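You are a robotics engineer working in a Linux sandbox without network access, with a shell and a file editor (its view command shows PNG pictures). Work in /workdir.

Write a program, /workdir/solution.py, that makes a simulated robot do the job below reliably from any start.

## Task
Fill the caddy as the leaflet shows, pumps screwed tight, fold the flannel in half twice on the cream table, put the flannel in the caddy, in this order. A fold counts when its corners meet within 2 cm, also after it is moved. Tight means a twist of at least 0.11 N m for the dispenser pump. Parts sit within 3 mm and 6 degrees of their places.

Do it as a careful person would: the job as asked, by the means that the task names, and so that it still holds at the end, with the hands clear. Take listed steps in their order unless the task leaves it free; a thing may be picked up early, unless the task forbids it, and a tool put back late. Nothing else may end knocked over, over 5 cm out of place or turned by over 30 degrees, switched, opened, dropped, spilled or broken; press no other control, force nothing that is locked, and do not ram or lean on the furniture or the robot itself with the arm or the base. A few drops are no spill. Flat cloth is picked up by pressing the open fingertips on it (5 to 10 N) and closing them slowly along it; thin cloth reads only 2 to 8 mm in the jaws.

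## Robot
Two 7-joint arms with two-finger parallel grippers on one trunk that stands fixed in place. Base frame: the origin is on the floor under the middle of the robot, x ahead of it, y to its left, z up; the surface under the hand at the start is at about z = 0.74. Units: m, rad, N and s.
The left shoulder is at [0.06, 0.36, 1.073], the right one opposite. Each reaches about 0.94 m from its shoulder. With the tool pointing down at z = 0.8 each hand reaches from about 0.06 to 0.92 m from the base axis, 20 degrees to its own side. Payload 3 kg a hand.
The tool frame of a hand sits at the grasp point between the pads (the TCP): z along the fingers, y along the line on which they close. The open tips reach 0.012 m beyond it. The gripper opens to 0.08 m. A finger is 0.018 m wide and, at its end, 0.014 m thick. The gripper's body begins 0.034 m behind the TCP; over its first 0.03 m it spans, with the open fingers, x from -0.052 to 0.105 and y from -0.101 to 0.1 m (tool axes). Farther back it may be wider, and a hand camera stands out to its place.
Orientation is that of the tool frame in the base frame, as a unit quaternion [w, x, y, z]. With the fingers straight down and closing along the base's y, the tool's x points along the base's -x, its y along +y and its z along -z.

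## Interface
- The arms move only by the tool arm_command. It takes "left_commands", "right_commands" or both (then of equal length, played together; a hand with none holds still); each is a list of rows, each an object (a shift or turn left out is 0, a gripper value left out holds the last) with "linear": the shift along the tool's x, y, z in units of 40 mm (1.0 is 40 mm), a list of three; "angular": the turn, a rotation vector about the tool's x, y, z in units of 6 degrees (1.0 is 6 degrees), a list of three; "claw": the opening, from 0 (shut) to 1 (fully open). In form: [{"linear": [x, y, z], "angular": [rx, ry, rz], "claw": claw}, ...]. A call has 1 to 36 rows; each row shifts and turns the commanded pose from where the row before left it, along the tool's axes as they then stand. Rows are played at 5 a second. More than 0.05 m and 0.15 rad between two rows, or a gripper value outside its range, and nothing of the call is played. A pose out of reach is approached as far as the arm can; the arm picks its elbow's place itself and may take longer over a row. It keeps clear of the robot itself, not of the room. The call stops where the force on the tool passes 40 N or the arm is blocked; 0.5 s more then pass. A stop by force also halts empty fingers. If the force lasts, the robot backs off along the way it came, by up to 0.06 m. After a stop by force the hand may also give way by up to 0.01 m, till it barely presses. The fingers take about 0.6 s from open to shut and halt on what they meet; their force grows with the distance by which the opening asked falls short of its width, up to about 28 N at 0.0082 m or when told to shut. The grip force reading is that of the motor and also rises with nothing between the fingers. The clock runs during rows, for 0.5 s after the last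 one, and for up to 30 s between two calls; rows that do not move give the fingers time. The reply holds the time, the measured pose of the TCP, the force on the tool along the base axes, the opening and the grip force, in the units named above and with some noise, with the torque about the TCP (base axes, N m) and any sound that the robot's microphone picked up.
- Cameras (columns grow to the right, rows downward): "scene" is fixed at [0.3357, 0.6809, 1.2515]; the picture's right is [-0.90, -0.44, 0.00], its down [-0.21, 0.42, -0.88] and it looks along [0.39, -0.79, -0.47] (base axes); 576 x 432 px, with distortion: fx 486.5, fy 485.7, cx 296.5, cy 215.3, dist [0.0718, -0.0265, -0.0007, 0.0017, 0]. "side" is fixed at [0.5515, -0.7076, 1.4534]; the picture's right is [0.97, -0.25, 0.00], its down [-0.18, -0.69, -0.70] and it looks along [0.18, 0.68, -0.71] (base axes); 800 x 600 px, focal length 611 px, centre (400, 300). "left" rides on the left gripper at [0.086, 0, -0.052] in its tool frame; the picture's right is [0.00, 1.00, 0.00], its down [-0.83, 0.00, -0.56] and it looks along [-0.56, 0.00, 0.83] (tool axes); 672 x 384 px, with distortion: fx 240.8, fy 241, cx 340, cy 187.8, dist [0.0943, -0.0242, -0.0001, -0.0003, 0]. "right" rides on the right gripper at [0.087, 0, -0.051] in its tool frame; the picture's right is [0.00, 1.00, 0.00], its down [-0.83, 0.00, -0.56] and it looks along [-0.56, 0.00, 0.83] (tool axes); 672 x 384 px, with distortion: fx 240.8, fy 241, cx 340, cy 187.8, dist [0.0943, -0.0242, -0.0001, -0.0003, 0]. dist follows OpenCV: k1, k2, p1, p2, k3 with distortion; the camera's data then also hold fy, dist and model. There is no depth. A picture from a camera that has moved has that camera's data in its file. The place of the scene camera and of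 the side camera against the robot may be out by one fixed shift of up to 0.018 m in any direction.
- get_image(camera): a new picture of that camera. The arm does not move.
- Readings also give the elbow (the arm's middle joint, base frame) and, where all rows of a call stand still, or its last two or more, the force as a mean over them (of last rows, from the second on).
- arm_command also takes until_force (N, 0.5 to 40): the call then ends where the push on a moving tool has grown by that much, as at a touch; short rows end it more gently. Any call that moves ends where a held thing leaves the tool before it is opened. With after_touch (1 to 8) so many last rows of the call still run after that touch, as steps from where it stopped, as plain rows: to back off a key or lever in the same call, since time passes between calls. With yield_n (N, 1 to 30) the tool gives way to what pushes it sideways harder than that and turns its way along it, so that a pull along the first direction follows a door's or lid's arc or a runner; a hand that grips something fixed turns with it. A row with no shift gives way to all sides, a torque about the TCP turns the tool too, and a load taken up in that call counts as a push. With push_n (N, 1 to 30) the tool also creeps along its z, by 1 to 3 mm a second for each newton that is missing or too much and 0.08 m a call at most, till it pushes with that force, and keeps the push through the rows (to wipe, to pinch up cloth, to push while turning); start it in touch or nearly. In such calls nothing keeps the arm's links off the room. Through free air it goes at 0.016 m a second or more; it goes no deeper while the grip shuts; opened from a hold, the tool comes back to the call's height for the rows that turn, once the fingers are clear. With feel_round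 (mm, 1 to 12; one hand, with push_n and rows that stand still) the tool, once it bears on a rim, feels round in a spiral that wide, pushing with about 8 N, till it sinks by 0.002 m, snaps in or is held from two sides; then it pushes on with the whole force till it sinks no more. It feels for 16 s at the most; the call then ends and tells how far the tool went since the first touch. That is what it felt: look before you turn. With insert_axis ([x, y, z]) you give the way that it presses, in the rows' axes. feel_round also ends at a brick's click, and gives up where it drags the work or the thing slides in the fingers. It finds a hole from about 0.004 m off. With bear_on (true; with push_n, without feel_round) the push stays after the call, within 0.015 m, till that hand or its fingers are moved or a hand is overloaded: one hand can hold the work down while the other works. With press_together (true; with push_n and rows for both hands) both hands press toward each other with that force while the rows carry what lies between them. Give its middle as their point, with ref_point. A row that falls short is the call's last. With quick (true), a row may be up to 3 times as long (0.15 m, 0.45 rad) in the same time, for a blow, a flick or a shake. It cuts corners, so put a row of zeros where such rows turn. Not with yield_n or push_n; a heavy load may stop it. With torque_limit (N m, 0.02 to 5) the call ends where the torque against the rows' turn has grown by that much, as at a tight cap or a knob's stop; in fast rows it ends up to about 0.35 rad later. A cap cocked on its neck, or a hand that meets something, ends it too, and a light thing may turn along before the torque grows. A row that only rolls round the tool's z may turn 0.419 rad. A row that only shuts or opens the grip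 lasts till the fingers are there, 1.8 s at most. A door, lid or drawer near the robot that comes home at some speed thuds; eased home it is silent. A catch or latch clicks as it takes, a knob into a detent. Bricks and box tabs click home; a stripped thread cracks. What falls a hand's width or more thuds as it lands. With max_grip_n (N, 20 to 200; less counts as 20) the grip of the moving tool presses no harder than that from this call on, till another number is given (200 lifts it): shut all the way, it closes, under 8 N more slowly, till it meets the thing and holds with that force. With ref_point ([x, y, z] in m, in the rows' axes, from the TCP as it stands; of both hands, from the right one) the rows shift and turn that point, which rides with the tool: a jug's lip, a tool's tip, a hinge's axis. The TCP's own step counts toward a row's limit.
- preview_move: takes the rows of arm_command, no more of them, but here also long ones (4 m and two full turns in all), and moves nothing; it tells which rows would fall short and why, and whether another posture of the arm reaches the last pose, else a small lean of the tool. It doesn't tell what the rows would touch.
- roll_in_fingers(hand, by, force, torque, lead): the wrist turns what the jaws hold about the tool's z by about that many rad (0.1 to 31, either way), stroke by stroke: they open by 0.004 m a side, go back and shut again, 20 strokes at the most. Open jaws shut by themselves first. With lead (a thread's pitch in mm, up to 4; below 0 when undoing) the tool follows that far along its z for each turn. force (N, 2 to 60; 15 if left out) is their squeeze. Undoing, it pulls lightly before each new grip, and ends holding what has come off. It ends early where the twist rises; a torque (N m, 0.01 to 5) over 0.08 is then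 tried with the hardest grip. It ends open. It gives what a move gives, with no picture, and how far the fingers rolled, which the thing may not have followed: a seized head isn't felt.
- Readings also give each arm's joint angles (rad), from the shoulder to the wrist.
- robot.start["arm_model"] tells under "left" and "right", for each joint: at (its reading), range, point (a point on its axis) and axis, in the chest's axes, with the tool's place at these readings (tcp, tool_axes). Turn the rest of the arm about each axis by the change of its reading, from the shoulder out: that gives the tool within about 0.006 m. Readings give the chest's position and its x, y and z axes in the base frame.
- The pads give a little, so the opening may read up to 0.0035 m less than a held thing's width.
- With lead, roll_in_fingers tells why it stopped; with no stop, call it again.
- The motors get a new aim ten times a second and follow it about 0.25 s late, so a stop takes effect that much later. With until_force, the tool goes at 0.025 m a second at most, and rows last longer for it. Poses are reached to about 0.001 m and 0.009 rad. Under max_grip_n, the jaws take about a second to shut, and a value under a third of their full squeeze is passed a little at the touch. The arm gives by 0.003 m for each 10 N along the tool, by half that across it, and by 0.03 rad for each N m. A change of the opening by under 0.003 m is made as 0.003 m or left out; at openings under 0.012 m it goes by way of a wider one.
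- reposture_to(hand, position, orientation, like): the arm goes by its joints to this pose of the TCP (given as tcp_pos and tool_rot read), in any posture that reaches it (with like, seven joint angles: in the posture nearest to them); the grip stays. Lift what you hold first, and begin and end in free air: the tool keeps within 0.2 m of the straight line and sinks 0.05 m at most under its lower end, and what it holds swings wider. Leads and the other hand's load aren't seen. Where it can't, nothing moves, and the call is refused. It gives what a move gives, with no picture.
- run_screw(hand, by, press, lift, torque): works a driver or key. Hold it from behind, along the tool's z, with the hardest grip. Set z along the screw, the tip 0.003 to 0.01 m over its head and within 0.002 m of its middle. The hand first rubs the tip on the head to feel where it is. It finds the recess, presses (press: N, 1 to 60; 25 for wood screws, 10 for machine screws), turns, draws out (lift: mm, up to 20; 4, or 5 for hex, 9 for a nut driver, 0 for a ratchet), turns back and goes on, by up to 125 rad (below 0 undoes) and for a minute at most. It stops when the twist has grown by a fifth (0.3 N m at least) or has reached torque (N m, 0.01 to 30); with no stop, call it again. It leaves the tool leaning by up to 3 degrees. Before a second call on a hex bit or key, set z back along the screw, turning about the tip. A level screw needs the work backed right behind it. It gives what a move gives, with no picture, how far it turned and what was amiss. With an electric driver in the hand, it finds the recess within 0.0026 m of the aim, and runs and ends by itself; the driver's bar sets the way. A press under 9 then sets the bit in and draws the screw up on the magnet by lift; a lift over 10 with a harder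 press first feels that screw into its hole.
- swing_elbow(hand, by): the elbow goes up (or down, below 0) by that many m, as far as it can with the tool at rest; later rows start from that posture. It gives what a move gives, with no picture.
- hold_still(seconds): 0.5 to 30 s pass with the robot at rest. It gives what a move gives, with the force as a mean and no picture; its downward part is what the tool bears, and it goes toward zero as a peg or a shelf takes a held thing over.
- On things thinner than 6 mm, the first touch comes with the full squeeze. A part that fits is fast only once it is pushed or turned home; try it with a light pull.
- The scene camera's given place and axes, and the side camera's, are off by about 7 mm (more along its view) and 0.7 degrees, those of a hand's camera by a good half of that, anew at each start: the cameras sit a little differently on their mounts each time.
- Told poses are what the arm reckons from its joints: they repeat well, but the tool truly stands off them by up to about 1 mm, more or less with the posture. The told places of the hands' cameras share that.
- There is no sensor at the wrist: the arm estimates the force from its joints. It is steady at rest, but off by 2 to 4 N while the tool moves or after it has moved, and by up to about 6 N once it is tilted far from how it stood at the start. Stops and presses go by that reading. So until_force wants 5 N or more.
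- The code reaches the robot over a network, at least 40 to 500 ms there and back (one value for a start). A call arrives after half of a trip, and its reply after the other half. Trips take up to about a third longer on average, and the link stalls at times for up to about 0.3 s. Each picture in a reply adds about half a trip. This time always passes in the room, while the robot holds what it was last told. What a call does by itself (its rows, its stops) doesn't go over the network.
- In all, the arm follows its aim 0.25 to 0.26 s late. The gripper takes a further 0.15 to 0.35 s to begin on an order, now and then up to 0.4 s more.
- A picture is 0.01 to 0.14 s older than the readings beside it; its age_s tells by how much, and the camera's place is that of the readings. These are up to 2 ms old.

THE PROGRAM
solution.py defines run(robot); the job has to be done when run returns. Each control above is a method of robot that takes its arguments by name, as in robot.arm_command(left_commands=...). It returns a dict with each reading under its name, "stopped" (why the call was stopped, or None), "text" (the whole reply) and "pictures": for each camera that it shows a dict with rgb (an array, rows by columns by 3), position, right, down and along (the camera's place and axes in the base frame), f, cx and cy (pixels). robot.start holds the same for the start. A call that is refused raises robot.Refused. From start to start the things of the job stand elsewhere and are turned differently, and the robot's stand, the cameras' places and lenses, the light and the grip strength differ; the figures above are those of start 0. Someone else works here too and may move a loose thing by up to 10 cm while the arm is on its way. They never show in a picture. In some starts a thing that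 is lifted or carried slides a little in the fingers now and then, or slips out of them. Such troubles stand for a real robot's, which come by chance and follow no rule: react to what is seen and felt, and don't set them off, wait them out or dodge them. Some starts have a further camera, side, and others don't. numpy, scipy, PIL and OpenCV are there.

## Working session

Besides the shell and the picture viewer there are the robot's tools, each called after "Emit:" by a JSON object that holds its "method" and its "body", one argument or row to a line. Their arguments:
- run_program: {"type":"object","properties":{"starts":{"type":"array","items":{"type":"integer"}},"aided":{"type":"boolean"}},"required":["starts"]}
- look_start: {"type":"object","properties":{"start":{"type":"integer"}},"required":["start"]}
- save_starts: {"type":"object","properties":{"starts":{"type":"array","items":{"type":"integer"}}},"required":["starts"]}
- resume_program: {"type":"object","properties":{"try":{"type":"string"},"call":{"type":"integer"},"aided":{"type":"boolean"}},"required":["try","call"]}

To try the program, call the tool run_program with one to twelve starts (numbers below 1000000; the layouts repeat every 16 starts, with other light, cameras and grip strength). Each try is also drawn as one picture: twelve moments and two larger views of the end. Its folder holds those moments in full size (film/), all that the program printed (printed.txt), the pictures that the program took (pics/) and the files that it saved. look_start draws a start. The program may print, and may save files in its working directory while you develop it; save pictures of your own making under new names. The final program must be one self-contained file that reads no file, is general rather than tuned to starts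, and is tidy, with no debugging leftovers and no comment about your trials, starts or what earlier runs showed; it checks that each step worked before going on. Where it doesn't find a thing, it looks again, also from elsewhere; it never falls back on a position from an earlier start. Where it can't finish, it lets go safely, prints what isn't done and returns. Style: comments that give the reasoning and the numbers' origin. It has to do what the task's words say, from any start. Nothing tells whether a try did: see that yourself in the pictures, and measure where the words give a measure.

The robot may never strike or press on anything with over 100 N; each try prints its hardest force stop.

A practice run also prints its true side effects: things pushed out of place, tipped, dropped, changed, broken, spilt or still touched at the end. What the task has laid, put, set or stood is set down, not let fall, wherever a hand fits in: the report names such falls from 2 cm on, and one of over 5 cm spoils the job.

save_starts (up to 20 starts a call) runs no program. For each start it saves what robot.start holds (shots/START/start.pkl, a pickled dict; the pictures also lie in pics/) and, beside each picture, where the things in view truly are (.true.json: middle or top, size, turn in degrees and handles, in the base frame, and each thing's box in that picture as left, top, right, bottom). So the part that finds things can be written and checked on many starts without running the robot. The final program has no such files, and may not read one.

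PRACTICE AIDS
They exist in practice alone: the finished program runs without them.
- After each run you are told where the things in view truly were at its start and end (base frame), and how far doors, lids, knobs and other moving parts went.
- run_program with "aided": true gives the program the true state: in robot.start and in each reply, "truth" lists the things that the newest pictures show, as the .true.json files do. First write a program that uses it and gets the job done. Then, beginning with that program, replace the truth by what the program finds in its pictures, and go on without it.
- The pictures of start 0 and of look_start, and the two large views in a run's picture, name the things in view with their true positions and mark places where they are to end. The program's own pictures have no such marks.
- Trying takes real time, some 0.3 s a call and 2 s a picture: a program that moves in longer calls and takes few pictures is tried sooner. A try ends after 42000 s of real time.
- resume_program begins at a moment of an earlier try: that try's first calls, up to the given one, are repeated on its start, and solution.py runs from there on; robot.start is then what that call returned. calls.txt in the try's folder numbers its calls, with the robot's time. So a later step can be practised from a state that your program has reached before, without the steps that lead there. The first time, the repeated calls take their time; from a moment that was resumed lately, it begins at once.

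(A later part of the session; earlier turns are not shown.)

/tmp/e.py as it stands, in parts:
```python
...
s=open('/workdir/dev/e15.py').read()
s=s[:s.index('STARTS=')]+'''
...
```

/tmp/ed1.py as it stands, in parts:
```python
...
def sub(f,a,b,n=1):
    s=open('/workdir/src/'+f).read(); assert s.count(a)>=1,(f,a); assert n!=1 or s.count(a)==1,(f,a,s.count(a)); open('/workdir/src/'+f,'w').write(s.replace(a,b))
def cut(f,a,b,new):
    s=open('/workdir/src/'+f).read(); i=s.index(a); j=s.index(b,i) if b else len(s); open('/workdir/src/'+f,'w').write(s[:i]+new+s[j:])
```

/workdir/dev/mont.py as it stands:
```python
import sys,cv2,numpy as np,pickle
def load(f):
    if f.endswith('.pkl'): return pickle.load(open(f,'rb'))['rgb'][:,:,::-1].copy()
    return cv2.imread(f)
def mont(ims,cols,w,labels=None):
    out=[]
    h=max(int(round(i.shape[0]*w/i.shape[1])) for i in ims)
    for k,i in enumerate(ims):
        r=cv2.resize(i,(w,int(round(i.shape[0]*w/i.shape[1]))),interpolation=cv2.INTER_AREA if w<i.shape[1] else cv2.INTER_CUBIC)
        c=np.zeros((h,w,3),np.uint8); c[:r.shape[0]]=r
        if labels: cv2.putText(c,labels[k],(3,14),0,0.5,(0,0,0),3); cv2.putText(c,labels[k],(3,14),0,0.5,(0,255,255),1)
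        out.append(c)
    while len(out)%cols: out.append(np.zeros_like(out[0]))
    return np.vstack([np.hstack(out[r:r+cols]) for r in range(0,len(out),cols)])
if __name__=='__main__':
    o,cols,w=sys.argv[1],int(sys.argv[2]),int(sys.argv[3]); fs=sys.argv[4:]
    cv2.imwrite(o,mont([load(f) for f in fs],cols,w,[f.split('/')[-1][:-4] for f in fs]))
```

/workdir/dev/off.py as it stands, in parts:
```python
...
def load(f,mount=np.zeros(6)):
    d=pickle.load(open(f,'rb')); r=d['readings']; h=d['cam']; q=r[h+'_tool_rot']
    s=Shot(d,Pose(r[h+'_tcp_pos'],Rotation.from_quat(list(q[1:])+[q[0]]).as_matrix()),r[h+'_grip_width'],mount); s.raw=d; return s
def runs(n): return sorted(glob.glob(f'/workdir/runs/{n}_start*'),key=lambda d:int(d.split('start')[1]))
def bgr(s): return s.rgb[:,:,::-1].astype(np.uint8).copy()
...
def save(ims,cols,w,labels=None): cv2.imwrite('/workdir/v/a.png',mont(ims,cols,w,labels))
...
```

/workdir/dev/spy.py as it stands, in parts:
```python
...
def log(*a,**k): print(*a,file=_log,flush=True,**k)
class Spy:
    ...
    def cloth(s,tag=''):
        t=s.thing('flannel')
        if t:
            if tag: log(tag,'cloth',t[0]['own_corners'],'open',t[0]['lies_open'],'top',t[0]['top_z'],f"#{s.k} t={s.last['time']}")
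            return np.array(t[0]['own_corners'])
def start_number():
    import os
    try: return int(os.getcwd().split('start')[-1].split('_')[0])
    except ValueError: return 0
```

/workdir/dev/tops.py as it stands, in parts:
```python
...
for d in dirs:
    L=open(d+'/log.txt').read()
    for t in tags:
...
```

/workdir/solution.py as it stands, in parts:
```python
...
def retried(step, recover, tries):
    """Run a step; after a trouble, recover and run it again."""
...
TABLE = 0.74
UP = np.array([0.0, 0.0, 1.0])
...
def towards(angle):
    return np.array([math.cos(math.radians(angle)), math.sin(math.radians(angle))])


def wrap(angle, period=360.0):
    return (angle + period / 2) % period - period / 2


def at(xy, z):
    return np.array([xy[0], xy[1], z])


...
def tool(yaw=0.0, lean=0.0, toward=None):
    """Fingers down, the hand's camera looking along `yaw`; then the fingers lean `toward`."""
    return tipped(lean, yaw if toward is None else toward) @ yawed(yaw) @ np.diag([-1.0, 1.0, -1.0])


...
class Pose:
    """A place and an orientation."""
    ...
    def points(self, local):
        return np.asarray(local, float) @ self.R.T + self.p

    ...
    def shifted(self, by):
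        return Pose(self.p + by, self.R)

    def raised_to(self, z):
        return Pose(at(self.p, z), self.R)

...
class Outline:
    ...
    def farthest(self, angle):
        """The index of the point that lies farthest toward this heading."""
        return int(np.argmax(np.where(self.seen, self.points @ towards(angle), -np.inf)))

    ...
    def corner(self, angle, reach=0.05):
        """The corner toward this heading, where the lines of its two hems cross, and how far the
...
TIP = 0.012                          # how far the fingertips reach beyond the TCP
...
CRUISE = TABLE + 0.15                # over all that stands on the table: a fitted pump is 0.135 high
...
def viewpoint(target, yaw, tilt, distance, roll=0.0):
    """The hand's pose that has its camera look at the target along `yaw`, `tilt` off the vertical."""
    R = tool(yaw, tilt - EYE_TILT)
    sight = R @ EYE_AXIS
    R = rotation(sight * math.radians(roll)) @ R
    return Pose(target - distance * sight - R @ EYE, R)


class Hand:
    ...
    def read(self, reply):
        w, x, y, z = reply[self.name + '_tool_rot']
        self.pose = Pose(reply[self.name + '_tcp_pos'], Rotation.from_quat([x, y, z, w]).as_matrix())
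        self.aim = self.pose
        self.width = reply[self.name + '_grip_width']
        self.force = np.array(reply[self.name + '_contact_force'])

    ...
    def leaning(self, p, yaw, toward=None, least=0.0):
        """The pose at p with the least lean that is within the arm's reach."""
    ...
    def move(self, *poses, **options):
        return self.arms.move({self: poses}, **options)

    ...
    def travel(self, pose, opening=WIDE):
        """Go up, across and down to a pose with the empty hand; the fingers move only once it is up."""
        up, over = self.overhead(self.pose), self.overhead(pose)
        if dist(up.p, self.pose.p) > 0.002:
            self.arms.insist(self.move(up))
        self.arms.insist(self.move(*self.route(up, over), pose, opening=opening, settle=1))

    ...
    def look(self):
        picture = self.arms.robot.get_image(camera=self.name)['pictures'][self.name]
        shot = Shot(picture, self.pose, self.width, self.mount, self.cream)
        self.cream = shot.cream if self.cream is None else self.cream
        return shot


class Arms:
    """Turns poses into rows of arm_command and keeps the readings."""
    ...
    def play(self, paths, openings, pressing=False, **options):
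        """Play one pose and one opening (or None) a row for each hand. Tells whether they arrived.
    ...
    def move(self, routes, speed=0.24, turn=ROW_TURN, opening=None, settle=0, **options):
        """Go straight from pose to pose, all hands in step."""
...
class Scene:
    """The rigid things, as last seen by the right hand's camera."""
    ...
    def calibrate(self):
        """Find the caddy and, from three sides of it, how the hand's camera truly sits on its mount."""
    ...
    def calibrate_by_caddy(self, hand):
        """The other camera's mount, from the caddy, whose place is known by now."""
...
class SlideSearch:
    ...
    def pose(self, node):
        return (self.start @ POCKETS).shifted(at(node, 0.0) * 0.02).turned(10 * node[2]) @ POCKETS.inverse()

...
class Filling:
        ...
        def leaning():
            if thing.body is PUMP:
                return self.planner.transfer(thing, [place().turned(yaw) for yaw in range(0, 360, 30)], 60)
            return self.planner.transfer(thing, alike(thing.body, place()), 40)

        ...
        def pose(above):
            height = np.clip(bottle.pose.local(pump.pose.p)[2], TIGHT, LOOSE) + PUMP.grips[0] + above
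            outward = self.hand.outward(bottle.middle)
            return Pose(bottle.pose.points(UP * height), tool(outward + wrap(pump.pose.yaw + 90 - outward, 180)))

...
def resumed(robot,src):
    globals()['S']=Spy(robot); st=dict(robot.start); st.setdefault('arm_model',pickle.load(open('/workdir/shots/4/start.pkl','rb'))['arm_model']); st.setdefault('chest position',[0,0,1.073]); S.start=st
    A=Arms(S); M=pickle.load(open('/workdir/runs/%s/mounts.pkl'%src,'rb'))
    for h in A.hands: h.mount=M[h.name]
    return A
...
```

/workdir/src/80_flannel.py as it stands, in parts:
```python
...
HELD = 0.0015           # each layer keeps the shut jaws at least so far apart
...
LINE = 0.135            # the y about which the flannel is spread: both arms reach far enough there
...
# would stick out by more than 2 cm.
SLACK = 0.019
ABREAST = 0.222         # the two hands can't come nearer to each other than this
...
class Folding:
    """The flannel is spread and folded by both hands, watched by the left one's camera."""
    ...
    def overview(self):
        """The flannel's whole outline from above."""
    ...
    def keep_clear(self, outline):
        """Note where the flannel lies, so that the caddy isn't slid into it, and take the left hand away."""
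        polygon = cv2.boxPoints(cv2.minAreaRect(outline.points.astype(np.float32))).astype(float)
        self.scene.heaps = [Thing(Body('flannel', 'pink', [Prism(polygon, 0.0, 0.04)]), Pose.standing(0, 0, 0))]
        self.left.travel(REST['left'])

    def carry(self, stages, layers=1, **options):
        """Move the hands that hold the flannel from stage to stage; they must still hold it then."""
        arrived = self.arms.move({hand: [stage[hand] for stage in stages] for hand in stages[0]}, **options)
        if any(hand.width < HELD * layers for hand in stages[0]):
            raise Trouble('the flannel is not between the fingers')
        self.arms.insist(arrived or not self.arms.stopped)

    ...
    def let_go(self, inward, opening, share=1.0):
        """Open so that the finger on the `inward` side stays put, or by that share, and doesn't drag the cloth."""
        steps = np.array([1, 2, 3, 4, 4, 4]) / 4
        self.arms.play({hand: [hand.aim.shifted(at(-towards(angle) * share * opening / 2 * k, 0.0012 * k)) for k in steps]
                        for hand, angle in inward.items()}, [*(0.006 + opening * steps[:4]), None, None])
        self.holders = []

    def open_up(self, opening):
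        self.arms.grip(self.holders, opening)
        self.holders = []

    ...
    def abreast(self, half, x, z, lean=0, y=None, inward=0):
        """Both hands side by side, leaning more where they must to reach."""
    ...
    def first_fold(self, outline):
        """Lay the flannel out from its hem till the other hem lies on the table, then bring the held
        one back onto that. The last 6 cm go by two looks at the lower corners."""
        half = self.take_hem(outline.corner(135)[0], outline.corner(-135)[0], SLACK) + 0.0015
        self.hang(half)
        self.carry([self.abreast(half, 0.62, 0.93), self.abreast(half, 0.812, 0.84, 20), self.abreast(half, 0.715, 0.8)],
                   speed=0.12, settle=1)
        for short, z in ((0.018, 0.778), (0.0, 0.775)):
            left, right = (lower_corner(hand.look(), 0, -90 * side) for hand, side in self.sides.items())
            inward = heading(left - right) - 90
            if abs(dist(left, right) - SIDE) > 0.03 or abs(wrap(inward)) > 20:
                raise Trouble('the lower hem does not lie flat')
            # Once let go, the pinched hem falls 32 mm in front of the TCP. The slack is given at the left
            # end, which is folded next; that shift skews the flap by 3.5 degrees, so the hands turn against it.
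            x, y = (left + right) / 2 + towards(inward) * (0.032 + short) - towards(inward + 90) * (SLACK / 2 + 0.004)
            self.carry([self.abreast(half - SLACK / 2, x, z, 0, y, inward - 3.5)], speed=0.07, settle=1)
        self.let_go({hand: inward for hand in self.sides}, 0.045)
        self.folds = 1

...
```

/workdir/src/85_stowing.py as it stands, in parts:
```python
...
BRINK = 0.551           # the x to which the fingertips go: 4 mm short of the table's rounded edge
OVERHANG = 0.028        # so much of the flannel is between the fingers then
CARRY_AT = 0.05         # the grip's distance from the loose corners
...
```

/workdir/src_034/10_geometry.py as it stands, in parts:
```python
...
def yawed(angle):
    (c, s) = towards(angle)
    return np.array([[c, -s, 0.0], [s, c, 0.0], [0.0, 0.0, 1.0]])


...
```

View /workdir/v/a.png

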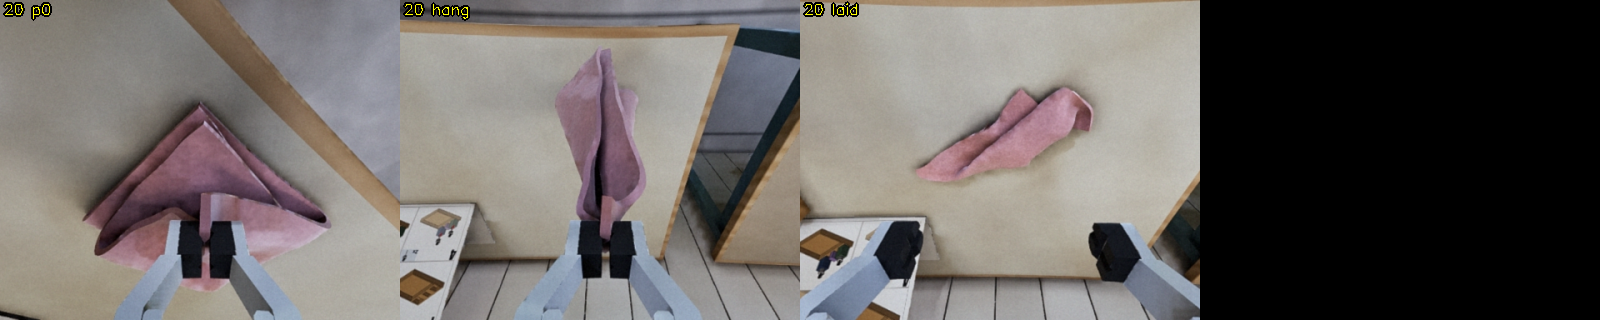

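```bash
cd /workdir; sed -n 90,142p src/30_pictures.py; python3 - <<'EOF'
exec(open('/tmp/ed1.py').read())
f='80_flannel.py'
sub(f,'SLACK = 0.019','SLACK = 0.026')
cut(f,"            # Once let go, the pinched hem falls 32 mm","        self.let_go({hand: inward for",'''            # Once let go, the pinched hem falls 30 mm in front of the TCP. The slack is given at the left
            # end, which is folded next; that shift skews the flap by 5.5 degrees, so the hands turn against it.
            x, y = (left + right) / 2 + towards(inward) * (0.03 + short) - towards(inward + 90) * SLACK / 2
            self.carry([self.abreast(half - SLACK / 2, x, z, 0, y, inward - 5.5)], speed=0.07, settle=1)
''')
sub('85_stowing.py','OVERHANG = 0.028 ','OVERHANG = 0.034 ')
EOF
cat > dev/e23.py <<'EOF'
# ---- cloth trials: fold, low views, unfold on purpose, fold again
def gaps(c): return np.round(sorted(np.linalg.norm((c[i]-c[j])[:2])*1000 for i in range(4) for j in range(i))).astype(int).tolist()
def lc(*a,f=lower_corner): r=f(*a); log('  lower corner',r); S.cloth('  '); return r
lower_corner=lc
def low_views(F,o,tag):
    hand=F.left; inward=wrap(o.yaw,90); corner=o.points[o.farthest(inward-135)]; log('CORNER',tag,corner.round(4).tolist(),round(inward,1))
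    for yaw in(-25,-65):
        p=viewpoint(at(corner,TABLE+0.013),inward+yaw,80,0.12)
        hand.travel(p) if yaw==-25 else hand.move(p,settle=1); S.tag='%s_%d'%(tag,-yaw); hand.look()
    return gaps(S.cloth('fold'))[-1]
def unfold(F,o,var):
    hand=F.left; inward=wrap(o.yaw,90); corner=o.points[o.farthest(inward-135)]
    for h in(0.019,0.016,0.013):
        p=Pose(at(corner+towards(inward+45)*0.04,TABLE+TIP+h),tool(inward+45))
        hand.travel(p.raised_to(0.81),0.035); hand.move(p,speed=0.04,settle=1,pressing=True); f=hand.force
        F.arms.play({hand: [p.shifted(UP * 0.0003 * (k % 2)) for k in range(8)]},[*np.linspace(0.035, 0.0, 7)[1:], None, None], pressing=True)
        hand.move(p.shifted(UP*0.04),speed=0.08,settle=1); log('TRY',h,f,hand.width)
        if hand.width>HELD: break
    F.holders=[hand]; F.folds=0; F.last_y=LINE
    if var==0: way=((0.72,LINE+0.3,1.16,30),(0.67,LINE+0.2,0.96,60),(0.645,LINE+0.09,0.82,80),(0.66,LINE-0.11,0.765,100))
    elif var==1: way=((0.7,LINE+0.1,1.16,45),(0.82,LINE+0.22,1.1,0),(0.7,LINE+0.3,0.9,-30),(0.645,LINE+0.27,0.79,0),(0.645,LINE+0.195,0.765,30),(0.645,LINE+0.09,0.765,80),(0.66,LINE-0.11,0.765,100))
    else: way=((0.66,LINE+0.1,0.9,20),(0.66,LINE+0.33,0.85,-20),(0.645,LINE+0.33,0.78,0),(0.645,LINE+0.195,0.765,30),(0.645,LINE+0.09,0.765,80),(0.66,LINE-0.11,0.765,100))
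    F.carry([{hand: hand.pose.raised_to(CRUISE)}]+[{hand: hand.leaning([x,y,z],yaw)} for x,y,z,yaw in way], speed=0.15); F.open_up(0.06)
STARTS=[0,4,5,16,20,21,32,36,37,48,52,53]
def run(robot):
    globals()['S']=Spy(robot); A=Arms(S); sc=Scene(A.right); F=Folding(A,sc); t0=time.time(); k=STARTS.index(start_number()); out=[]; var=(k+k//3)%3; log('VAR',var)
    try:
        F.keep_clear(F.overview()); sc.calibrate(); sc.calibrate_by_caddy(A.left); pickle.dump({h.name:h.mount for h in A.hands},open('mounts.pkl','wb')); sc.heaps=[]
        ns=F.next_step
        def next_step(o): r=ns(o); S.cloth('fold1' if F.folds==1 else 'step'); log('STEP',r.__name__,S.n); return r
        F.next_step=next_step
        o=retried(F.fold,F.put_down,2); out.append(low_views(F,o,'a')); sc.heaps=[]
        unfold(F,o,var); F.steps=[]; log('UNFOLDED')
        o=retried(F.fold,F.put_down,1); out.append(low_views(F,o,'b'))
    except Exception as e: log(traceback.format_exc()); print('EXC',str(e)[:80])
    print(var,out,[s.__name__[:4] for s in F.steps],round(time.time()-t0))
EOF
cat src/[0-9]*.py dev/spy.py dev/e23.py > solution.py; python3 -c "import ast;ast.parse(open('solution.py').read())"
```

```text
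        mask = np.zeros(self.size, bool)
        for side in (-1, 1):
            y = self.opening / 2
            pad = box_corners([-0.009, y + 0.001, -0.012], [0.009, y + 0.015, 0.012])
            link = np.vstack([box_corners([-0.009, y + 0.005, -0.012], [0.009, y + 0.016, 0.008]),
                              box_corners([-0.012, y + 0.006, -0.045], [0.014, y + 0.03, -0.03])])
            for part in (pad, link):
                mask |= self.outline(self.hand.points(part * [1, side, 1]))
        return grown(mask, 3)

    def judge_colours(self, earlier):
        xs, ys = np.meshgrid(np.arange(0.59, 1.0, 0.006), np.arange(TOP[2], TOP[3], 0.006))
        uv = self.project(np.stack([xs, ys, 0 * xs + TABLE], -1).reshape(-1, 3))
        uv = uv[self.inside(uv)].astype(int)
        uv = uv[~self.fingers[uv[:, 1], uv[:, 0]]]
        seen = self.rgb[uv[:, 1], uv[:, 0]] if len(uv) > 50 else self.rgb.reshape(-1, 3)
        if earlier is not None:
            # A camera keeps its colour cast, so an earlier picture tells which tints can be table.
            like = np.ptp(np.log((seen + 4) / (earlier + 4)), axis=1) < 0.11
            seen = seen[like] if like.sum() > 30 else seen
        # In this mix the table is lighter than bottles, wood and even the sheen of the flannel.
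        mix = seen @ [-0.5, 1.0, 0.0]
        low, high = np.percentile(mix, [75, 97])
        cream = np.median(seen[(mix >= low) & (mix <= high)], axis=0)
        # Where the table is burnt out, only its dimmer parts show its true tint.
        dimmer = seen[(mix > 0.7 * high) & (seen.max(1) < 250)]
        self.cream = cream = np.median(dimmer, axis=0) if cream.max() >= 250 and len(dimmer) > 15 else cream
        self.tone = self.rgb / cream
        # Blue is the last to burn out; a lighter pixel is judged against the table as it looks when that light.
        smooth = cv2.GaussianBlur(self.rgb, (0, 0), 0.8)
        logs = np.log((smooth + 4) / (np.minimum(cream * np.maximum(smooth[..., 2:] / cream[2], 1.0), 255.0) + 4))
        red, blue = logs[..., 0] - logs[..., 1], logs[..., 2] - logs[..., 1]
        light, strength, hue = logs[..., 1], np.hypot(red, blue), np.degrees(np.arctan2(blue, red))
        self.masks = {colour: ((hue - start) % 360 < end - start) & (strength > least)
                      for colour, (start, end, least) in HUES.items()}
        self.masks.update(black=(light < -1.25) & (strength < 0.28), cream=(light > -0.3) & (strength < 0.08))

    def mask(self, colour):
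        return self.masks[colour] & ~self.fingers

    def table_mask(self, margin=0.0):
        """The pixels that look at the table top, or at most `margin` past its edge."""
        rows, columns = np.mgrid[0:self.size[0]:4, 0:self.size[1]:4]
        ground = self.on_level(np.stack([columns + 1.5, rows + 1.5], -1), TABLE)
        within = ((ground[..., :2] + margin > TOP[::2]) & (ground[..., :2] - margin < TOP[1::2])).all(-1)
        return cv2.resize(within.astype(np.uint8), self.size[::-1], interpolation=cv2.INTER_NEAREST) > 0

    def from_above(self, image, low, high, z, cell):
        """The picture redrawn as a map of the level z: rows run along x, columns along y."""
        xs, ys = np.meshgrid(np.arange(low[0], high[0], cell), np.arange(low[1], high[1], cell), indexing='ij')
        return sample(image.astype(np.float32), self.project(np.stack([xs, ys, 0 * xs + z], -1)))
```

Emit:
{"method": "run_program", "body": {
  "starts": [0,4,5,16,20,21,32,36,37,48,52,53],
  "aided": true
}}

```text
start 0: the program ran to its end; ended at 170 s after 91 calls; force stops 0; side effects: none; picture: runs/040_start0/film.png
truly, at the start (base frame, m): caddy middle [0.823, -0.261, 0.755], turned -95.0 degrees; hand wash bottle middle [0.597, -0.214, 0.789], turned -89.0 degrees; hand lotion bottle middle [0.65, -0.313, 0.789], turned -86.0 degrees; soap bar middle [0.634, -0.119, 0.771], turned -3.0 degrees; dispenser pump middle [0.641, -0.386, 0.805], turned -90.0 degrees; dispenser pump middle [0.641, -0.446, 0.805], turned -90.0 degrees; flannel middle [0.765, 0.273, 0.761], its own corners [[0.864, 0.297, 0.744], [0.808, 0.173, 0.743], [0.818, 0.22, 0.769], [0.692, 0.39, 0.743]], 31% lying open; cream table top [0.915, -0.02, 0.74], turned -90.0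 degrees; caddy top [0.82, -0.292, 0.746], turned -95.0 degrees; pump holder middle [0.648, -0.416, 0.777], turned -90.0 degrees
truly, at the end (base frame, m): caddy middle [0.823, -0.261, 0.755], turned -95.0 degrees; hand wash bottle middle [0.597, -0.214, 0.789], turned -89.0 degrees; hand lotion bottle middle [0.65, -0.313, 0.789], turned -86.0 degrees; soap bar middle [0.634, -0.119, 0.771], turned -3.0 degrees; dispenser pump middle [0.641, -0.386, 0.805], turned -90.0 degrees; dispenser pump middle [0.641, -0.446, 0.805], turned -90.0 degrees; flannel middle [0.678, 0.314, 0.755], its own corners [[0.643, 0.152, 0.751], [0.639, 0.288, 0.743], [0.719, 0.48, 0.743], [0.631, 0.326, 0.745]], 42% lying open; cream table top [0.915, -0.02, 0.74], turned -90.0 degrees; caddy top [0.82, -0.292, 0.746], turned -95.0 degrees; pump holder middle [0.648, -0.416, 0.777], turned -90.0 degrees
EXC an arm fell short of its aim
0 [8] ['drag'] 1415

start 4: the program ran to its end; ended at 235 s after 117 calls; force stops 1, the hardest at 40 N; side effects: basin cloth is still touched; picture: runs/040_start4/film.png
truly, at the start (base frame, m): caddy middle [0.851, -0.329, 0.755], turned -92.0 degrees; hand wash bottle middle [0.633, -0.181, 0.789], turned -79.0 degrees; hand lotion bottle middle [0.636, -0.295, 0.789], turned -102.0 degrees; soap bar middle [0.705, -0.157, 0.771], turned 8.0 degrees; dispenser pump middle [0.639, -0.427, 0.805], turned -108.0 degrees; dispenser pump middle [0.62, -0.484, 0.805], turned -108.0 degrees; flannel middle [0.765, 0.273, 0.761], its own corners [[0.864, 0.296, 0.744], [0.808, 0.173, 0.743], [0.818, 0.22, 0.769], [0.692, 0.39, 0.743]], 31% lying open; cream table top [0.915, -0.02, 0.74], turned -90.0 degrees; caddy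 top [0.85, -0.36, 0.746], turned -92.0 degrees; pump holder middle [0.636, -0.457, 0.777], turned -108.0 degrees
truly, at the end (base frame, m): caddy middle [0.851, -0.329, 0.755], turned -92.0 degrees; hand wash bottle middle [0.633, -0.181, 0.789], turned -79.0 degrees; hand lotion bottle middle [0.636, -0.295, 0.789], turned -102.0 degrees; soap bar middle [0.705, -0.157, 0.771], turned 8.0 degrees; dispenser pump middle [0.639, -0.427, 0.805], turned -108.0 degrees; dispenser pump middle [0.62, -0.484, 0.805], turned -108.0 degrees; flannel middle [0.737, 0.229, 0.75], its own corners [[0.653, 0.112, 0.743], [0.62, 0.224, 0.753], [0.744, 0.382, 0.743], [0.699, 0.208, 0.766]], 52% lying open; cream table top [0.915, -0.02, 0.74], turned -90.0 degrees; caddy top [0.85, -0.36, 0.746], turned -92.0 degrees; pump holder middle [0.636, -0.457, 0.777], turned -108.0 degrees
EXC stopped in row 16 (left hand): the force on the tool passed its limit at 40 N (t
1 [8] ['drag', 'lay_', 'drag'] 1791

start 5: the program ran to its end; ended at 198 s after 93 calls; force stops 0; side effects: none; picture: runs/040_start5/film.png
truly, at the start (base frame, m): caddy middle [0.816, -0.211, 0.755], turned -87.0 degrees; hand wash bottle middle [0.613, -0.192, 0.789], turned -92.0 degrees; hand lotion bottle middle [0.647, -0.305, 0.789], turned -75.0 degrees; soap bar middle [0.597, -0.13, 0.771], turned 3.0 degrees; dispenser pump middle [0.677, -0.401, 0.805], turned -122.0 degrees; dispenser pump middle [0.645, -0.451, 0.805], turned -122.0 degrees; flannel middle [0.765, 0.273, 0.761], its own corners [[0.864, 0.296, 0.744], [0.808, 0.173, 0.743], [0.818, 0.22, 0.769], [0.692, 0.39, 0.743]], 31% lying open; cream table top [0.915, -0.02, 0.74], turned -90.0 degrees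; caddy top [0.818, -0.242, 0.746], turned -87.0 degrees; pump holder middle [0.667, -0.43, 0.777], turned -122.0 degrees
truly, at the end (base frame, m): caddy middle [0.816, -0.211, 0.755], turned -87.0 degrees; hand wash bottle middle [0.613, -0.192, 0.789], turned -92.0 degrees; hand lotion bottle middle [0.647, -0.305, 0.789], turned -75.0 degrees; soap bar middle [0.597, -0.13, 0.771], turned 3.0 degrees; dispenser pump middle [0.677, -0.401, 0.805], turned -122.0 degrees; dispenser pump middle [0.645, -0.451, 0.805], turned -122.0 degrees; flannel middle [0.719, 0.146, 0.752], its own corners [[0.659, -0.006, 0.778], [0.82, 0.166, 0.766], [0.831, 0.158, 0.748], [0.828, 0.164, 0.743]], 37% lying open; cream table top [0.915, -0.02, 0.74], turned -90.0 degrees; caddy top [0.818, -0.242, 0.746], turned -87.0 degrees; pump holder middle [0.667, -0.43, 0.777], turned -122.0 degrees
EXC the flannel is not where it was
2 [9] ['drag'] 1536

start 16: the program ran to its end; ended at 276 s after 116 calls; force stops 1, the hardest at 40 N; side effects: basin cloth is still touched; picture: runs/040_start16/film.png
truly, at the start (base frame, m): caddy middle [0.823, -0.261, 0.755], turned -95.0 degrees; hand wash bottle middle [0.597, -0.214, 0.789], turned -89.0 degrees; hand lotion bottle middle [0.65, -0.313, 0.789], turned -86.0 degrees; soap bar middle [0.634, -0.119, 0.771], turned -3.0 degrees; dispenser pump middle [0.64, -0.386, 0.805], turned -90.0 degrees; dispenser pump middle [0.641, -0.446, 0.805], turned -90.0 degrees; flannel middle [0.765, 0.273, 0.761], its own corners [[0.864, 0.296, 0.744], [0.808, 0.173, 0.743], [0.818, 0.22, 0.769], [0.692, 0.39, 0.743]], 31% lying open; cream table top [0.915, -0.02, 0.74], turned -90.0 degrees; caddy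 top [0.82, -0.292, 0.746], turned -95.0 degrees; pump holder middle [0.648, -0.416, 0.777], turned -90.0 degrees
truly, at the end (base frame, m): caddy middle [0.823, -0.261, 0.755], turned -95.0 degrees; hand wash bottle middle [0.597, -0.214, 0.789], turned -89.0 degrees; hand lotion bottle middle [0.65, -0.313, 0.789], turned -86.0 degrees; soap bar middle [0.634, -0.119, 0.771], turned -3.0 degrees; dispenser pump middle [0.64, -0.386, 0.805], turned -90.0 degrees; dispenser pump middle [0.641, -0.446, 0.805], turned -90.0 degrees; flannel middle [0.765, 0.248, 0.752], its own corners [[0.626, 0.226, 0.75], [0.761, 0.339, 0.744], [0.941, 0.253, 0.746], [0.762, 0.333, 0.753]], 39% lying open; cream table top [0.915, -0.02, 0.74], turned -90.0 degrees; caddy top [0.82, -0.292, 0.746], turned -95.0 degrees; pump holder middle [0.648, -0.416, 0.777], turned -90.0 degrees
EXC stopped in row 26 (left hand): the force on the tool passed its limit at 40 N (t
1 [19] ['drag', 'lay_', 'drag'] 1979

start 20: the program ran to its end; ended at 199 s after 94 calls; force stops 0; side effects: none; picture: runs/040_start20/film.png
truly, at the start (base frame, m): caddy middle [0.851, -0.329, 0.755], turned -92.0 degrees; hand wash bottle middle [0.633, -0.181, 0.789], turned -79.0 degrees; hand lotion bottle middle [0.636, -0.295, 0.789], turned -102.0 degrees; soap bar middle [0.705, -0.157, 0.771], turned 8.0 degrees; dispenser pump middle [0.639, -0.427, 0.805], turned -108.0 degrees; dispenser pump middle [0.62, -0.484, 0.805], turned -108.0 degrees; flannel middle [0.765, 0.273, 0.761], its own corners [[0.864, 0.296, 0.744], [0.808, 0.173, 0.743], [0.818, 0.22, 0.769], [0.692, 0.39, 0.743]], 31% lying open; cream table top [0.915, -0.02, 0.74], turned -90.0 degrees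; caddy top [0.85, -0.36, 0.746], turned -92.0 degrees; pump holder middle [0.636, -0.457, 0.777], turned -108.0 degrees
truly, at the end (base frame, m): caddy middle [0.851, -0.329, 0.755], turned -92.0 degrees; hand wash bottle middle [0.633, -0.181, 0.789], turned -79.0 degrees; hand lotion bottle middle [0.636, -0.295, 0.789], turned -102.0 degrees; soap bar middle [0.705, -0.157, 0.771], turned 8.0 degrees; dispenser pump middle [0.639, -0.427, 0.805], turned -108.0 degrees; dispenser pump middle [0.62, -0.484, 0.805], turned -108.0 degrees; flannel middle [0.718, 0.101, 0.752], its own corners [[0.622, -0.028, 0.775], [0.818, 0.099, 0.76], [0.829, 0.096, 0.749], [0.831, 0.094, 0.743]], 37% lying open; cream table top [0.915, -0.02, 0.74], turned -90.0 degrees; caddy top [0.85, -0.36, 0.746], turned -92.0 degrees; pump holder middle [0.636, -0.457, 0.777], turned -108.0 degrees
EXC the flannel is not where it was
2 [17] ['drag'] 1580

start 21: the program ran to its end; ended at 242 s after 120 calls; force stops 0; side effects: none; picture: runs/040_start21/film.png
truly, at the start (base frame, m): caddy middle [0.816, -0.211, 0.755], turned -87.0 degrees; hand wash bottle middle [0.613, -0.192, 0.789], turned -92.0 degrees; hand lotion bottle middle [0.647, -0.305, 0.789], turned -75.0 degrees; soap bar middle [0.597, -0.13, 0.771], turned 3.0 degrees; dispenser pump middle [0.677, -0.401, 0.805], turned -122.0 degrees; dispenser pump middle [0.645, -0.451, 0.805], turned -122.0 degrees; flannel middle [0.765, 0.273, 0.761], its own corners [[0.864, 0.296, 0.744], [0.808, 0.173, 0.743], [0.818, 0.22, 0.769], [0.692, 0.39, 0.743]], 31% lying open; cream table top [0.915, -0.02, 0.74], turned -90.0 degrees; caddy top [0.818, -0.242, 0.746], turned -87.0 degrees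; pump holder middle [0.667, -0.43, 0.777], turned -122.0 degrees
truly, at the end (base frame, m): caddy middle [0.816, -0.211, 0.755], turned -87.0 degrees; hand wash bottle middle [0.613, -0.192, 0.789], turned -92.0 degrees; hand lotion bottle middle [0.647, -0.305, 0.789], turned -75.0 degrees; soap bar middle [0.597, -0.13, 0.771], turned 3.0 degrees; dispenser pump middle [0.677, -0.401, 0.805], turned -122.0 degrees; dispenser pump middle [0.645, -0.451, 0.805], turned -122.0 degrees; flannel middle [0.74, 0.219, 0.75], its own corners [[0.866, 0.291, 0.743], [0.647, 0.37, 0.743], [0.651, 0.242, 0.743], [0.8, 0.126, 0.743]], 58% lying open; cream table top [0.915, -0.02, 0.74], turned -90.0 degrees; caddy top [0.818, -0.242, 0.746], turned -87.0 degrees; pump holder middle [0.667, -0.43, 0.777], turned -122.0 degrees
EXC the flannel is not between the fingers
0 [8] ['drag', 'lay_', 'drag'] 1802

start 32: the program ran to its end; ended at 231 s after 101 calls; force stops 0; side effects: none; picture: runs/040_start32/film.png
truly, at the start (base frame, m): caddy middle [0.823, -0.261, 0.755], turned -95.0 degrees; hand wash bottle middle [0.597, -0.214, 0.789], turned -89.0 degrees; hand lotion bottle middle [0.65, -0.313, 0.789], turned -86.0 degrees; soap bar middle [0.634, -0.119, 0.771], turned -3.0 degrees; dispenser pump middle [0.64, -0.386, 0.805], turned -90.0 degrees; dispenser pump middle [0.641, -0.446, 0.805], turned -90.0 degrees; flannel middle [0.765, 0.273, 0.761], its own corners [[0.864, 0.296, 0.744], [0.808, 0.173, 0.743], [0.818, 0.22, 0.769], [0.692, 0.39, 0.743]], 31% lying open; cream table top [0.915, -0.02, 0.74], turned -90.0 degrees; caddy top [0.82, -0.292, 0.746], turned -95.0 degrees; pump holder middle [0.648, -0.416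, 0.777], turned -90.0 degrees
truly, at the end (base frame, m): caddy middle [0.823, -0.261, 0.755], turned -95.0 degrees; hand wash bottle middle [0.597, -0.214, 0.789], turned -89.0 degrees; hand lotion bottle middle [0.65, -0.313, 0.789], turned -86.0 degrees; soap bar middle [0.634, -0.119, 0.771], turned -3.0 degrees; dispenser pump middle [0.64, -0.386, 0.805], turned -90.0 degrees; dispenser pump middle [0.641, -0.446, 0.805], turned -90.0 degrees; flannel middle [0.735, 0.236, 0.751], its own corners [[0.57, 0.263, 0.752], [0.779, 0.145, 0.766], [0.773, 0.128, 0.748], [0.775, 0.133, 0.743]], 37% lying open; cream table top [0.915, -0.02, 0.74], turned -90.0 degrees; caddy top [0.82, -0.292, 0.746], turned -95.0 degrees; pump holder middle [0.648, -0.416, 0.777], turned -90.0 degrees
EXC an arm fell short of its aim
2 [13] ['drag', 'lay_'] 1707

start 36: the program ran to its end; ended at 172 s after 87 calls; force stops 0; side effects: none; picture: runs/040_start36/film.png
truly, at the start (base frame, m): caddy middle [0.851, -0.329, 0.755], turned -92.0 degrees; hand wash bottle middle [0.633, -0.181, 0.789], turned -79.0 degrees; hand lotion bottle middle [0.636, -0.295, 0.789], turned -102.0 degrees; soap bar middle [0.705, -0.157, 0.771], turned 8.0 degrees; dispenser pump middle [0.639, -0.427, 0.805], turned -108.0 degrees; dispenser pump middle [0.62, -0.484, 0.805], turned -108.0 degrees; flannel middle [0.765, 0.273, 0.761], its own corners [[0.864, 0.296, 0.744], [0.808, 0.173, 0.743], [0.818, 0.22, 0.769], [0.692, 0.39, 0.743]], 31% lying open; cream table top [0.915, -0.02, 0.74], turned -90.0 degrees; caddy top [0.85, -0.36, 0.746], turned -92.0 degrees; pump holder middle [0.636, -0.457, 0.777], turned -108.0 degrees
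truly, at the end (base frame, m): caddy middle [0.851, -0.329, 0.755], turned -92.0 degrees; hand wash bottle middle [0.633, -0.181, 0.789], turned -79.0 degrees; hand lotion bottle middle [0.636, -0.295, 0.789], turned -102.0 degrees; soap bar middle [0.705, -0.157, 0.771], turned 8.0 degrees; dispenser pump middle [0.639, -0.427, 0.805], turned -108.0 degrees; dispenser pump middle [0.62, -0.484, 0.805], turned -108.0 degrees; flannel middle [0.654, 0.133, 0.759], its own corners [[0.675, 0.065, 0.743], [0.608, 0.095, 0.749], [0.581, 0.099, 0.747], [0.578, 0.104, 0.743]], 24% lying open; cream table top [0.915, -0.02, 0.74], turned -90.0 degrees; caddy top [0.85, -0.36, 0.746], turned -92.0 degrees; pump holder middle [0.636, -0.457, 0.777], turned -108.0 degrees
EXC the flannel is not between the fingers
0 [22] ['drag', 'spre', 'firs', 'seco'] 1406

start 37: the program ran to its end; ended at 303 s after 145 calls; force stops 0; side effects: none; picture: runs/040_start37/film.png
truly, at the start (base frame, m): caddy middle [0.816, -0.211, 0.755], turned -87.0 degrees; hand wash bottle middle [0.613, -0.192, 0.789], turned -92.0 degrees; hand lotion bottle middle [0.647, -0.305, 0.789], turned -75.0 degrees; soap bar middle [0.597, -0.13, 0.771], turned 3.0 degrees; dispenser pump middle [0.677, -0.401, 0.805], turned -122.0 degrees; dispenser pump middle [0.645, -0.451, 0.805], turned -122.0 degrees; flannel middle [0.765, 0.273, 0.761], its own corners [[0.864, 0.296, 0.744], [0.808, 0.173, 0.743], [0.818, 0.22, 0.769], [0.692, 0.39, 0.743]], 31% lying open; cream table top [0.915, -0.02, 0.74], turned -90.0 degrees; caddy top [0.818, -0.242, 0.746], turned -87.0 degrees; pump holder middle [0.667, -0.43, 0.777], turned -122.0 degrees
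truly, at the end (base frame, m): caddy middle [0.816, -0.211, 0.755], turned -87.0 degrees; hand wash bottle middle [0.613, -0.192, 0.789], turned -92.0 degrees; hand lotion bottle middle [0.647, -0.305, 0.789], turned -75.0 degrees; soap bar middle [0.597, -0.13, 0.771], turned 3.0 degrees; dispenser pump middle [0.677, -0.401, 0.805], turned -122.0 degrees; dispenser pump middle [0.645, -0.451, 0.805], turned -122.0 degrees; flannel middle [0.725, 0.137, 0.754], its own corners [[0.808, 0.05, 0.743], [0.628, 0.25, 0.764], [0.665, 0.004, 0.753], [0.798, 0.089, 0.743]], 40% lying open; cream table top [0.915, -0.02, 0.74], turned -90.0 degrees; caddy top [0.818, -0.242, 0.746], turned -87.0 degrees
EXC an arm fell short of its aim
1 [13] ['drag', 'lay_', 'drag', 'spre', 'drag', 'spre'] 2150

start 48: the program ran to its end; ended at 206 s after 96 calls; force stops 0; side effects: none; picture: runs/040_start48/film.png
truly, at the start (base frame, m): caddy middle [0.823, -0.261, 0.755], turned -95.0 degrees; hand wash bottle middle [0.597, -0.214, 0.789], turned -89.0 degrees; hand lotion bottle middle [0.65, -0.313, 0.789], turned -86.0 degrees; soap bar middle [0.634, -0.119, 0.771], turned -3.0 degrees; dispenser pump middle [0.64, -0.386, 0.805], turned -90.0 degrees; dispenser pump middle [0.641, -0.446, 0.805], turned -90.0 degrees; flannel middle [0.765, 0.273, 0.761], its own corners [[0.864, 0.296, 0.744], [0.808, 0.173, 0.743], [0.818, 0.22, 0.769], [0.692, 0.39, 0.743]], 31% lying open; cream table top [0.915, -0.02, 0.74], turned -90.0 degrees; caddy top [0.82, -0.292, 0.746], turned -95.0 degrees; pump holder middle [0.648, -0.416, 0.777], turned -90.0 degrees
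truly, at the end (base frame, m): caddy middle [0.823, -0.261, 0.755], turned -95.0 degrees; hand wash bottle middle [0.597, -0.214, 0.789], turned -89.0 degrees; hand lotion bottle middle [0.65, -0.313, 0.789], turned -86.0 degrees; soap bar middle [0.634, -0.119, 0.771], turned -3.0 degrees; dispenser pump middle [0.64, -0.386, 0.805], turned -90.0 degrees; dispenser pump middle [0.641, -0.446, 0.805], turned -90.0 degrees; flannel middle [0.683, 0.328, 0.753], its own corners [[0.631, 0.147, 0.757], [0.653, 0.36, 0.748], [0.756, 0.378, 0.743], [0.641, 0.31, 0.743]], 46% lying open; cream table top [0.915, -0.02, 0.74], turned -90.0 degrees; caddy top [0.82, -0.292, 0.746], turned -95.0 degrees; pump holder middle [0.648, -0.416, 0.777], turned -90.0 degrees
EXC an arm fell short of its aim
0 [10] ['drag'] 1630

start 52: the program ran to its end; ended at 223 s after 116 calls; force stops 0; side effects: none; picture: runs/040_start52/film.png
truly, at the start (base frame, m): caddy middle [0.851, -0.329, 0.755], turned -92.0 degrees; hand wash bottle middle [0.633, -0.181, 0.789], turned -79.0 degrees; hand lotion bottle middle [0.636, -0.295, 0.789], turned -102.0 degrees; soap bar middle [0.705, -0.157, 0.771], turned 8.0 degrees; dispenser pump middle [0.639, -0.427, 0.805], turned -108.0 degrees; dispenser pump middle [0.62, -0.484, 0.805], turned -108.0 degrees; flannel middle [0.765, 0.273, 0.761], its own corners [[0.864, 0.296, 0.744], [0.808, 0.173, 0.743], [0.818, 0.22, 0.769], [0.692, 0.39, 0.743]], 31% lying open; cream table top [0.915, -0.02, 0.74], turned -90.0 degrees; caddy top [0.85, -0.36, 0.746], turned -92.0 degrees; pump holder middle [0.636, -0.457, 0.777], turned -108.0 degrees
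truly, at the end (base frame, m): caddy middle [0.851, -0.329, 0.755], turned -92.0 degrees; hand wash bottle middle [0.633, -0.181, 0.789], turned -79.0 degrees; hand lotion bottle middle [0.636, -0.295, 0.789], turned -102.0 degrees; soap bar middle [0.705, -0.157, 0.771], turned 8.0 degrees; dispenser pump middle [0.639, -0.427, 0.805], turned -108.0 degrees; dispenser pump middle [0.62, -0.484, 0.805], turned -108.0 degrees; flannel middle [0.761, 0.237, 0.748], its own corners [[0.835, 0.057, 0.759], [0.67, 0.245, 0.743], [0.729, 0.415, 0.744], [0.627, 0.212, 0.743]], 52% lying open; cream table top [0.915, -0.02, 0.74], turned -90.0 degrees; caddy top [0.85, -0.36, 0.746], turned -92.0 degrees; pump holder middle [0.636, -0.457, 0.777], turned -108.0 degrees
EXC the flannel is not between the fingers
1 [9] ['drag', 'lay_', 'drag'] 1739

start 53: the program ran to its end; ended at 249 s after 102 calls; force stops 0; side effects: none; picture: runs/040_start53/film.png
truly, at the start (base frame, m): caddy middle [0.816, -0.211, 0.755], turned -87.0 degrees; hand wash bottle middle [0.613, -0.192, 0.789], turned -92.0 degrees; hand lotion bottle middle [0.647, -0.305, 0.789], turned -75.0 degrees; soap bar middle [0.597, -0.13, 0.771], turned 3.0 degrees; dispenser pump middle [0.677, -0.401, 0.805], turned -122.0 degrees; dispenser pump middle [0.645, -0.451, 0.805], turned -122.0 degrees; flannel middle [0.765, 0.273, 0.761], its own corners [[0.864, 0.296, 0.744], [0.808, 0.173, 0.743], [0.818, 0.22, 0.769], [0.692, 0.39, 0.743]], 31% lying open; cream table top [0.915, -0.02, 0.74], turned -90.0 degrees; caddy top [0.818, -0.242, 0.746], turned -87.0 degrees; pump holder middle [0.667, -0.43, 0.777], turned -122.0 degrees
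truly, at the end (base frame, m): caddy middle [0.816, -0.211, 0.755], turned -87.0 degrees; hand wash bottle middle [0.613, -0.192, 0.789], turned -92.0 degrees; hand lotion bottle middle [0.647, -0.305, 0.789], turned -75.0 degrees; soap bar middle [0.597, -0.13, 0.771], turned 3.0 degrees; dispenser pump middle [0.677, -0.401, 0.805], turned -122.0 degrees; dispenser pump middle [0.645, -0.451, 0.805], turned -122.0 degrees; flannel middle [0.732, 0.249, 0.753], its own corners [[0.63, 0.183, 0.743], [0.795, 0.176, 0.757], [0.789, 0.158, 0.75], [0.786, 0.162, 0.744]], 35% lying open; cream table top [0.915, -0.02, 0.74], turned -90.0 degrees; caddy top [0.818, -0.242, 0.746], turned -87.0 degrees; pump holder middle [0.667, -0.43, 0.777], turned -122.0 degrees
EXC an arm fell short of its aim
2 [7] ['drag', 'lay_'] 1826
```

```bash
cd /workdir; cat > /tmp/t14.py <<'EOF'
from off import *
import re
for d in runs(sys.argv[1]):
    L=open(d+'/log.txt').read()
    C=lambda t:[np.array(eval(m)) for m in re.findall(r'^'+t+r' cloth (\[\[.*\]\])',L,re.M)]
    F=lambda c,yaw=0:' '.join('%4d%4d'%tuple(x) for x in np.round((c[:3,:2]-c[3,:2])@yawed(yaw)[:2,:2]*1000))
    for a,f in zip(C('fold1'),C('fold')):
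        o=np.argsort(-f[:,2]); f=f[o]; a=a[o]
        print('%3s L%4d%4d R%4d%4d |'%(d[23:],*np.round((a[1]-a[0])[:2]*1000),*np.round((a[2]-a[3])[:2]*1000)),F(f),'z',np.round((f[:2,2]-f[3,2])*1000).astype(int),'x %.3f'%f[3,0],re.findall('VAR (\d)',L),re.findall(r'TRY (\S+) \[.*\] (\S+)',L))
EOF
./py /tmp/t14.py 040 2>&1 | grep -v Syntax; cat > /tmp/v9.py <<'EOF'
from off import *
import re
ims=[];lab=[]
for d in runs(sys.argv[1]):
    L=open(d+'/log.txt').read(); L=L[L.find('UNFOLDED'):] if 'UNFOLDED' in L else ''
    for name,n in re.findall(r'STEP (\S+) (\d+)',L)[:int(sys.argv[2])]:
        ims.append(bgr(load(f'{d}/shot_{int(n):03d}.pkl'))[:260,160:510]); lab.append(d[23:]+' '+name)
save(ims,6,260,lab)
EOF
./py /tmp/v9.py 040 6
```

```text
  print('%3s L%4d%4d R%4d%4d |'%(d[23:],*np.round((a[1]-a[0])[:2]*1000),*np.round((a[2]-a[3])[:2]*1000)),F(f),'z',np.round((f[:2,2]-f[3,2])*1000).astype(int),'x %.3f'%f[3,0],re.findall('VAR (\d)',L),re.findall(r'TRY (\S+) \[.*\] (\S+)',L))
  0 L  -1 -24 R  -6   5 |   -5  -3   -5  -3   -7   4 z [20 12] x 0.606 ['0'] [('0.019', '0.0023')]
  4 L  -3 -31 R  -4   3 |   -2   4    1   7   -5   2 z [23 13] x 0.607 ['1'] [('0.019', '0.0042')]
  5 L  -2 -25 R  -7   4 |   -5   0   -6   4   -8   3 z [25 12] x 0.611 ['2'] [('0.019', '0.0035')]
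 16 L  -5 -32 R   0   1 |   -3  10   -3  19    0   0 z [19 12] x 0.606 ['1'] [('0.019', '0.0038')]
 20 L   3 -29 R   4   4 |   -7  16    4  11    2   3 z [23 13] x 0.603 ['2'] [('0.019', '0.004')]
 21 L  -2 -33 R   8  -1 |   -1   0    3   0    6  -3 z [23 12] x 0.604 ['0'] [('0.019', '0.0043')]
 32 L  -4 -33 R  -3  -1 |    8  -1    0   4   -5  -2 z [29 12] x 0.608 ['2'] [('0.019', '0.0023')]
 36 L  -8 -34 R   1   1 |   -4  10   -4  22    0   0 z [23 12] x 0.601 ['0'] [('0.019', '0.0032')]
 37 L  -3 -28 R  -5   4 |   -1  -2    4  -5   -7   2 z [24 12] x 0.609 ['1'] [('0.019', '0.0036')]
 48 L   4 -26 R  -2   4 |   -6   8    3   8   -2   3 z [20 13] x 0.609 ['0'] [('0.019', '0.0'), ('0.016', '0.0049')]
 52 L  -1 -37 R   4   3 |   -6   3    1   6    3   0 z [22 13] x 0.605 ['1'] [('0.019', '0.0036')]
 53 L  -4 -28 R  -3   1 |   -1  -3   -2   4   -4  -1 z [22 12] x 0.611 ['2'] [('0.019', '0.0036')]
```

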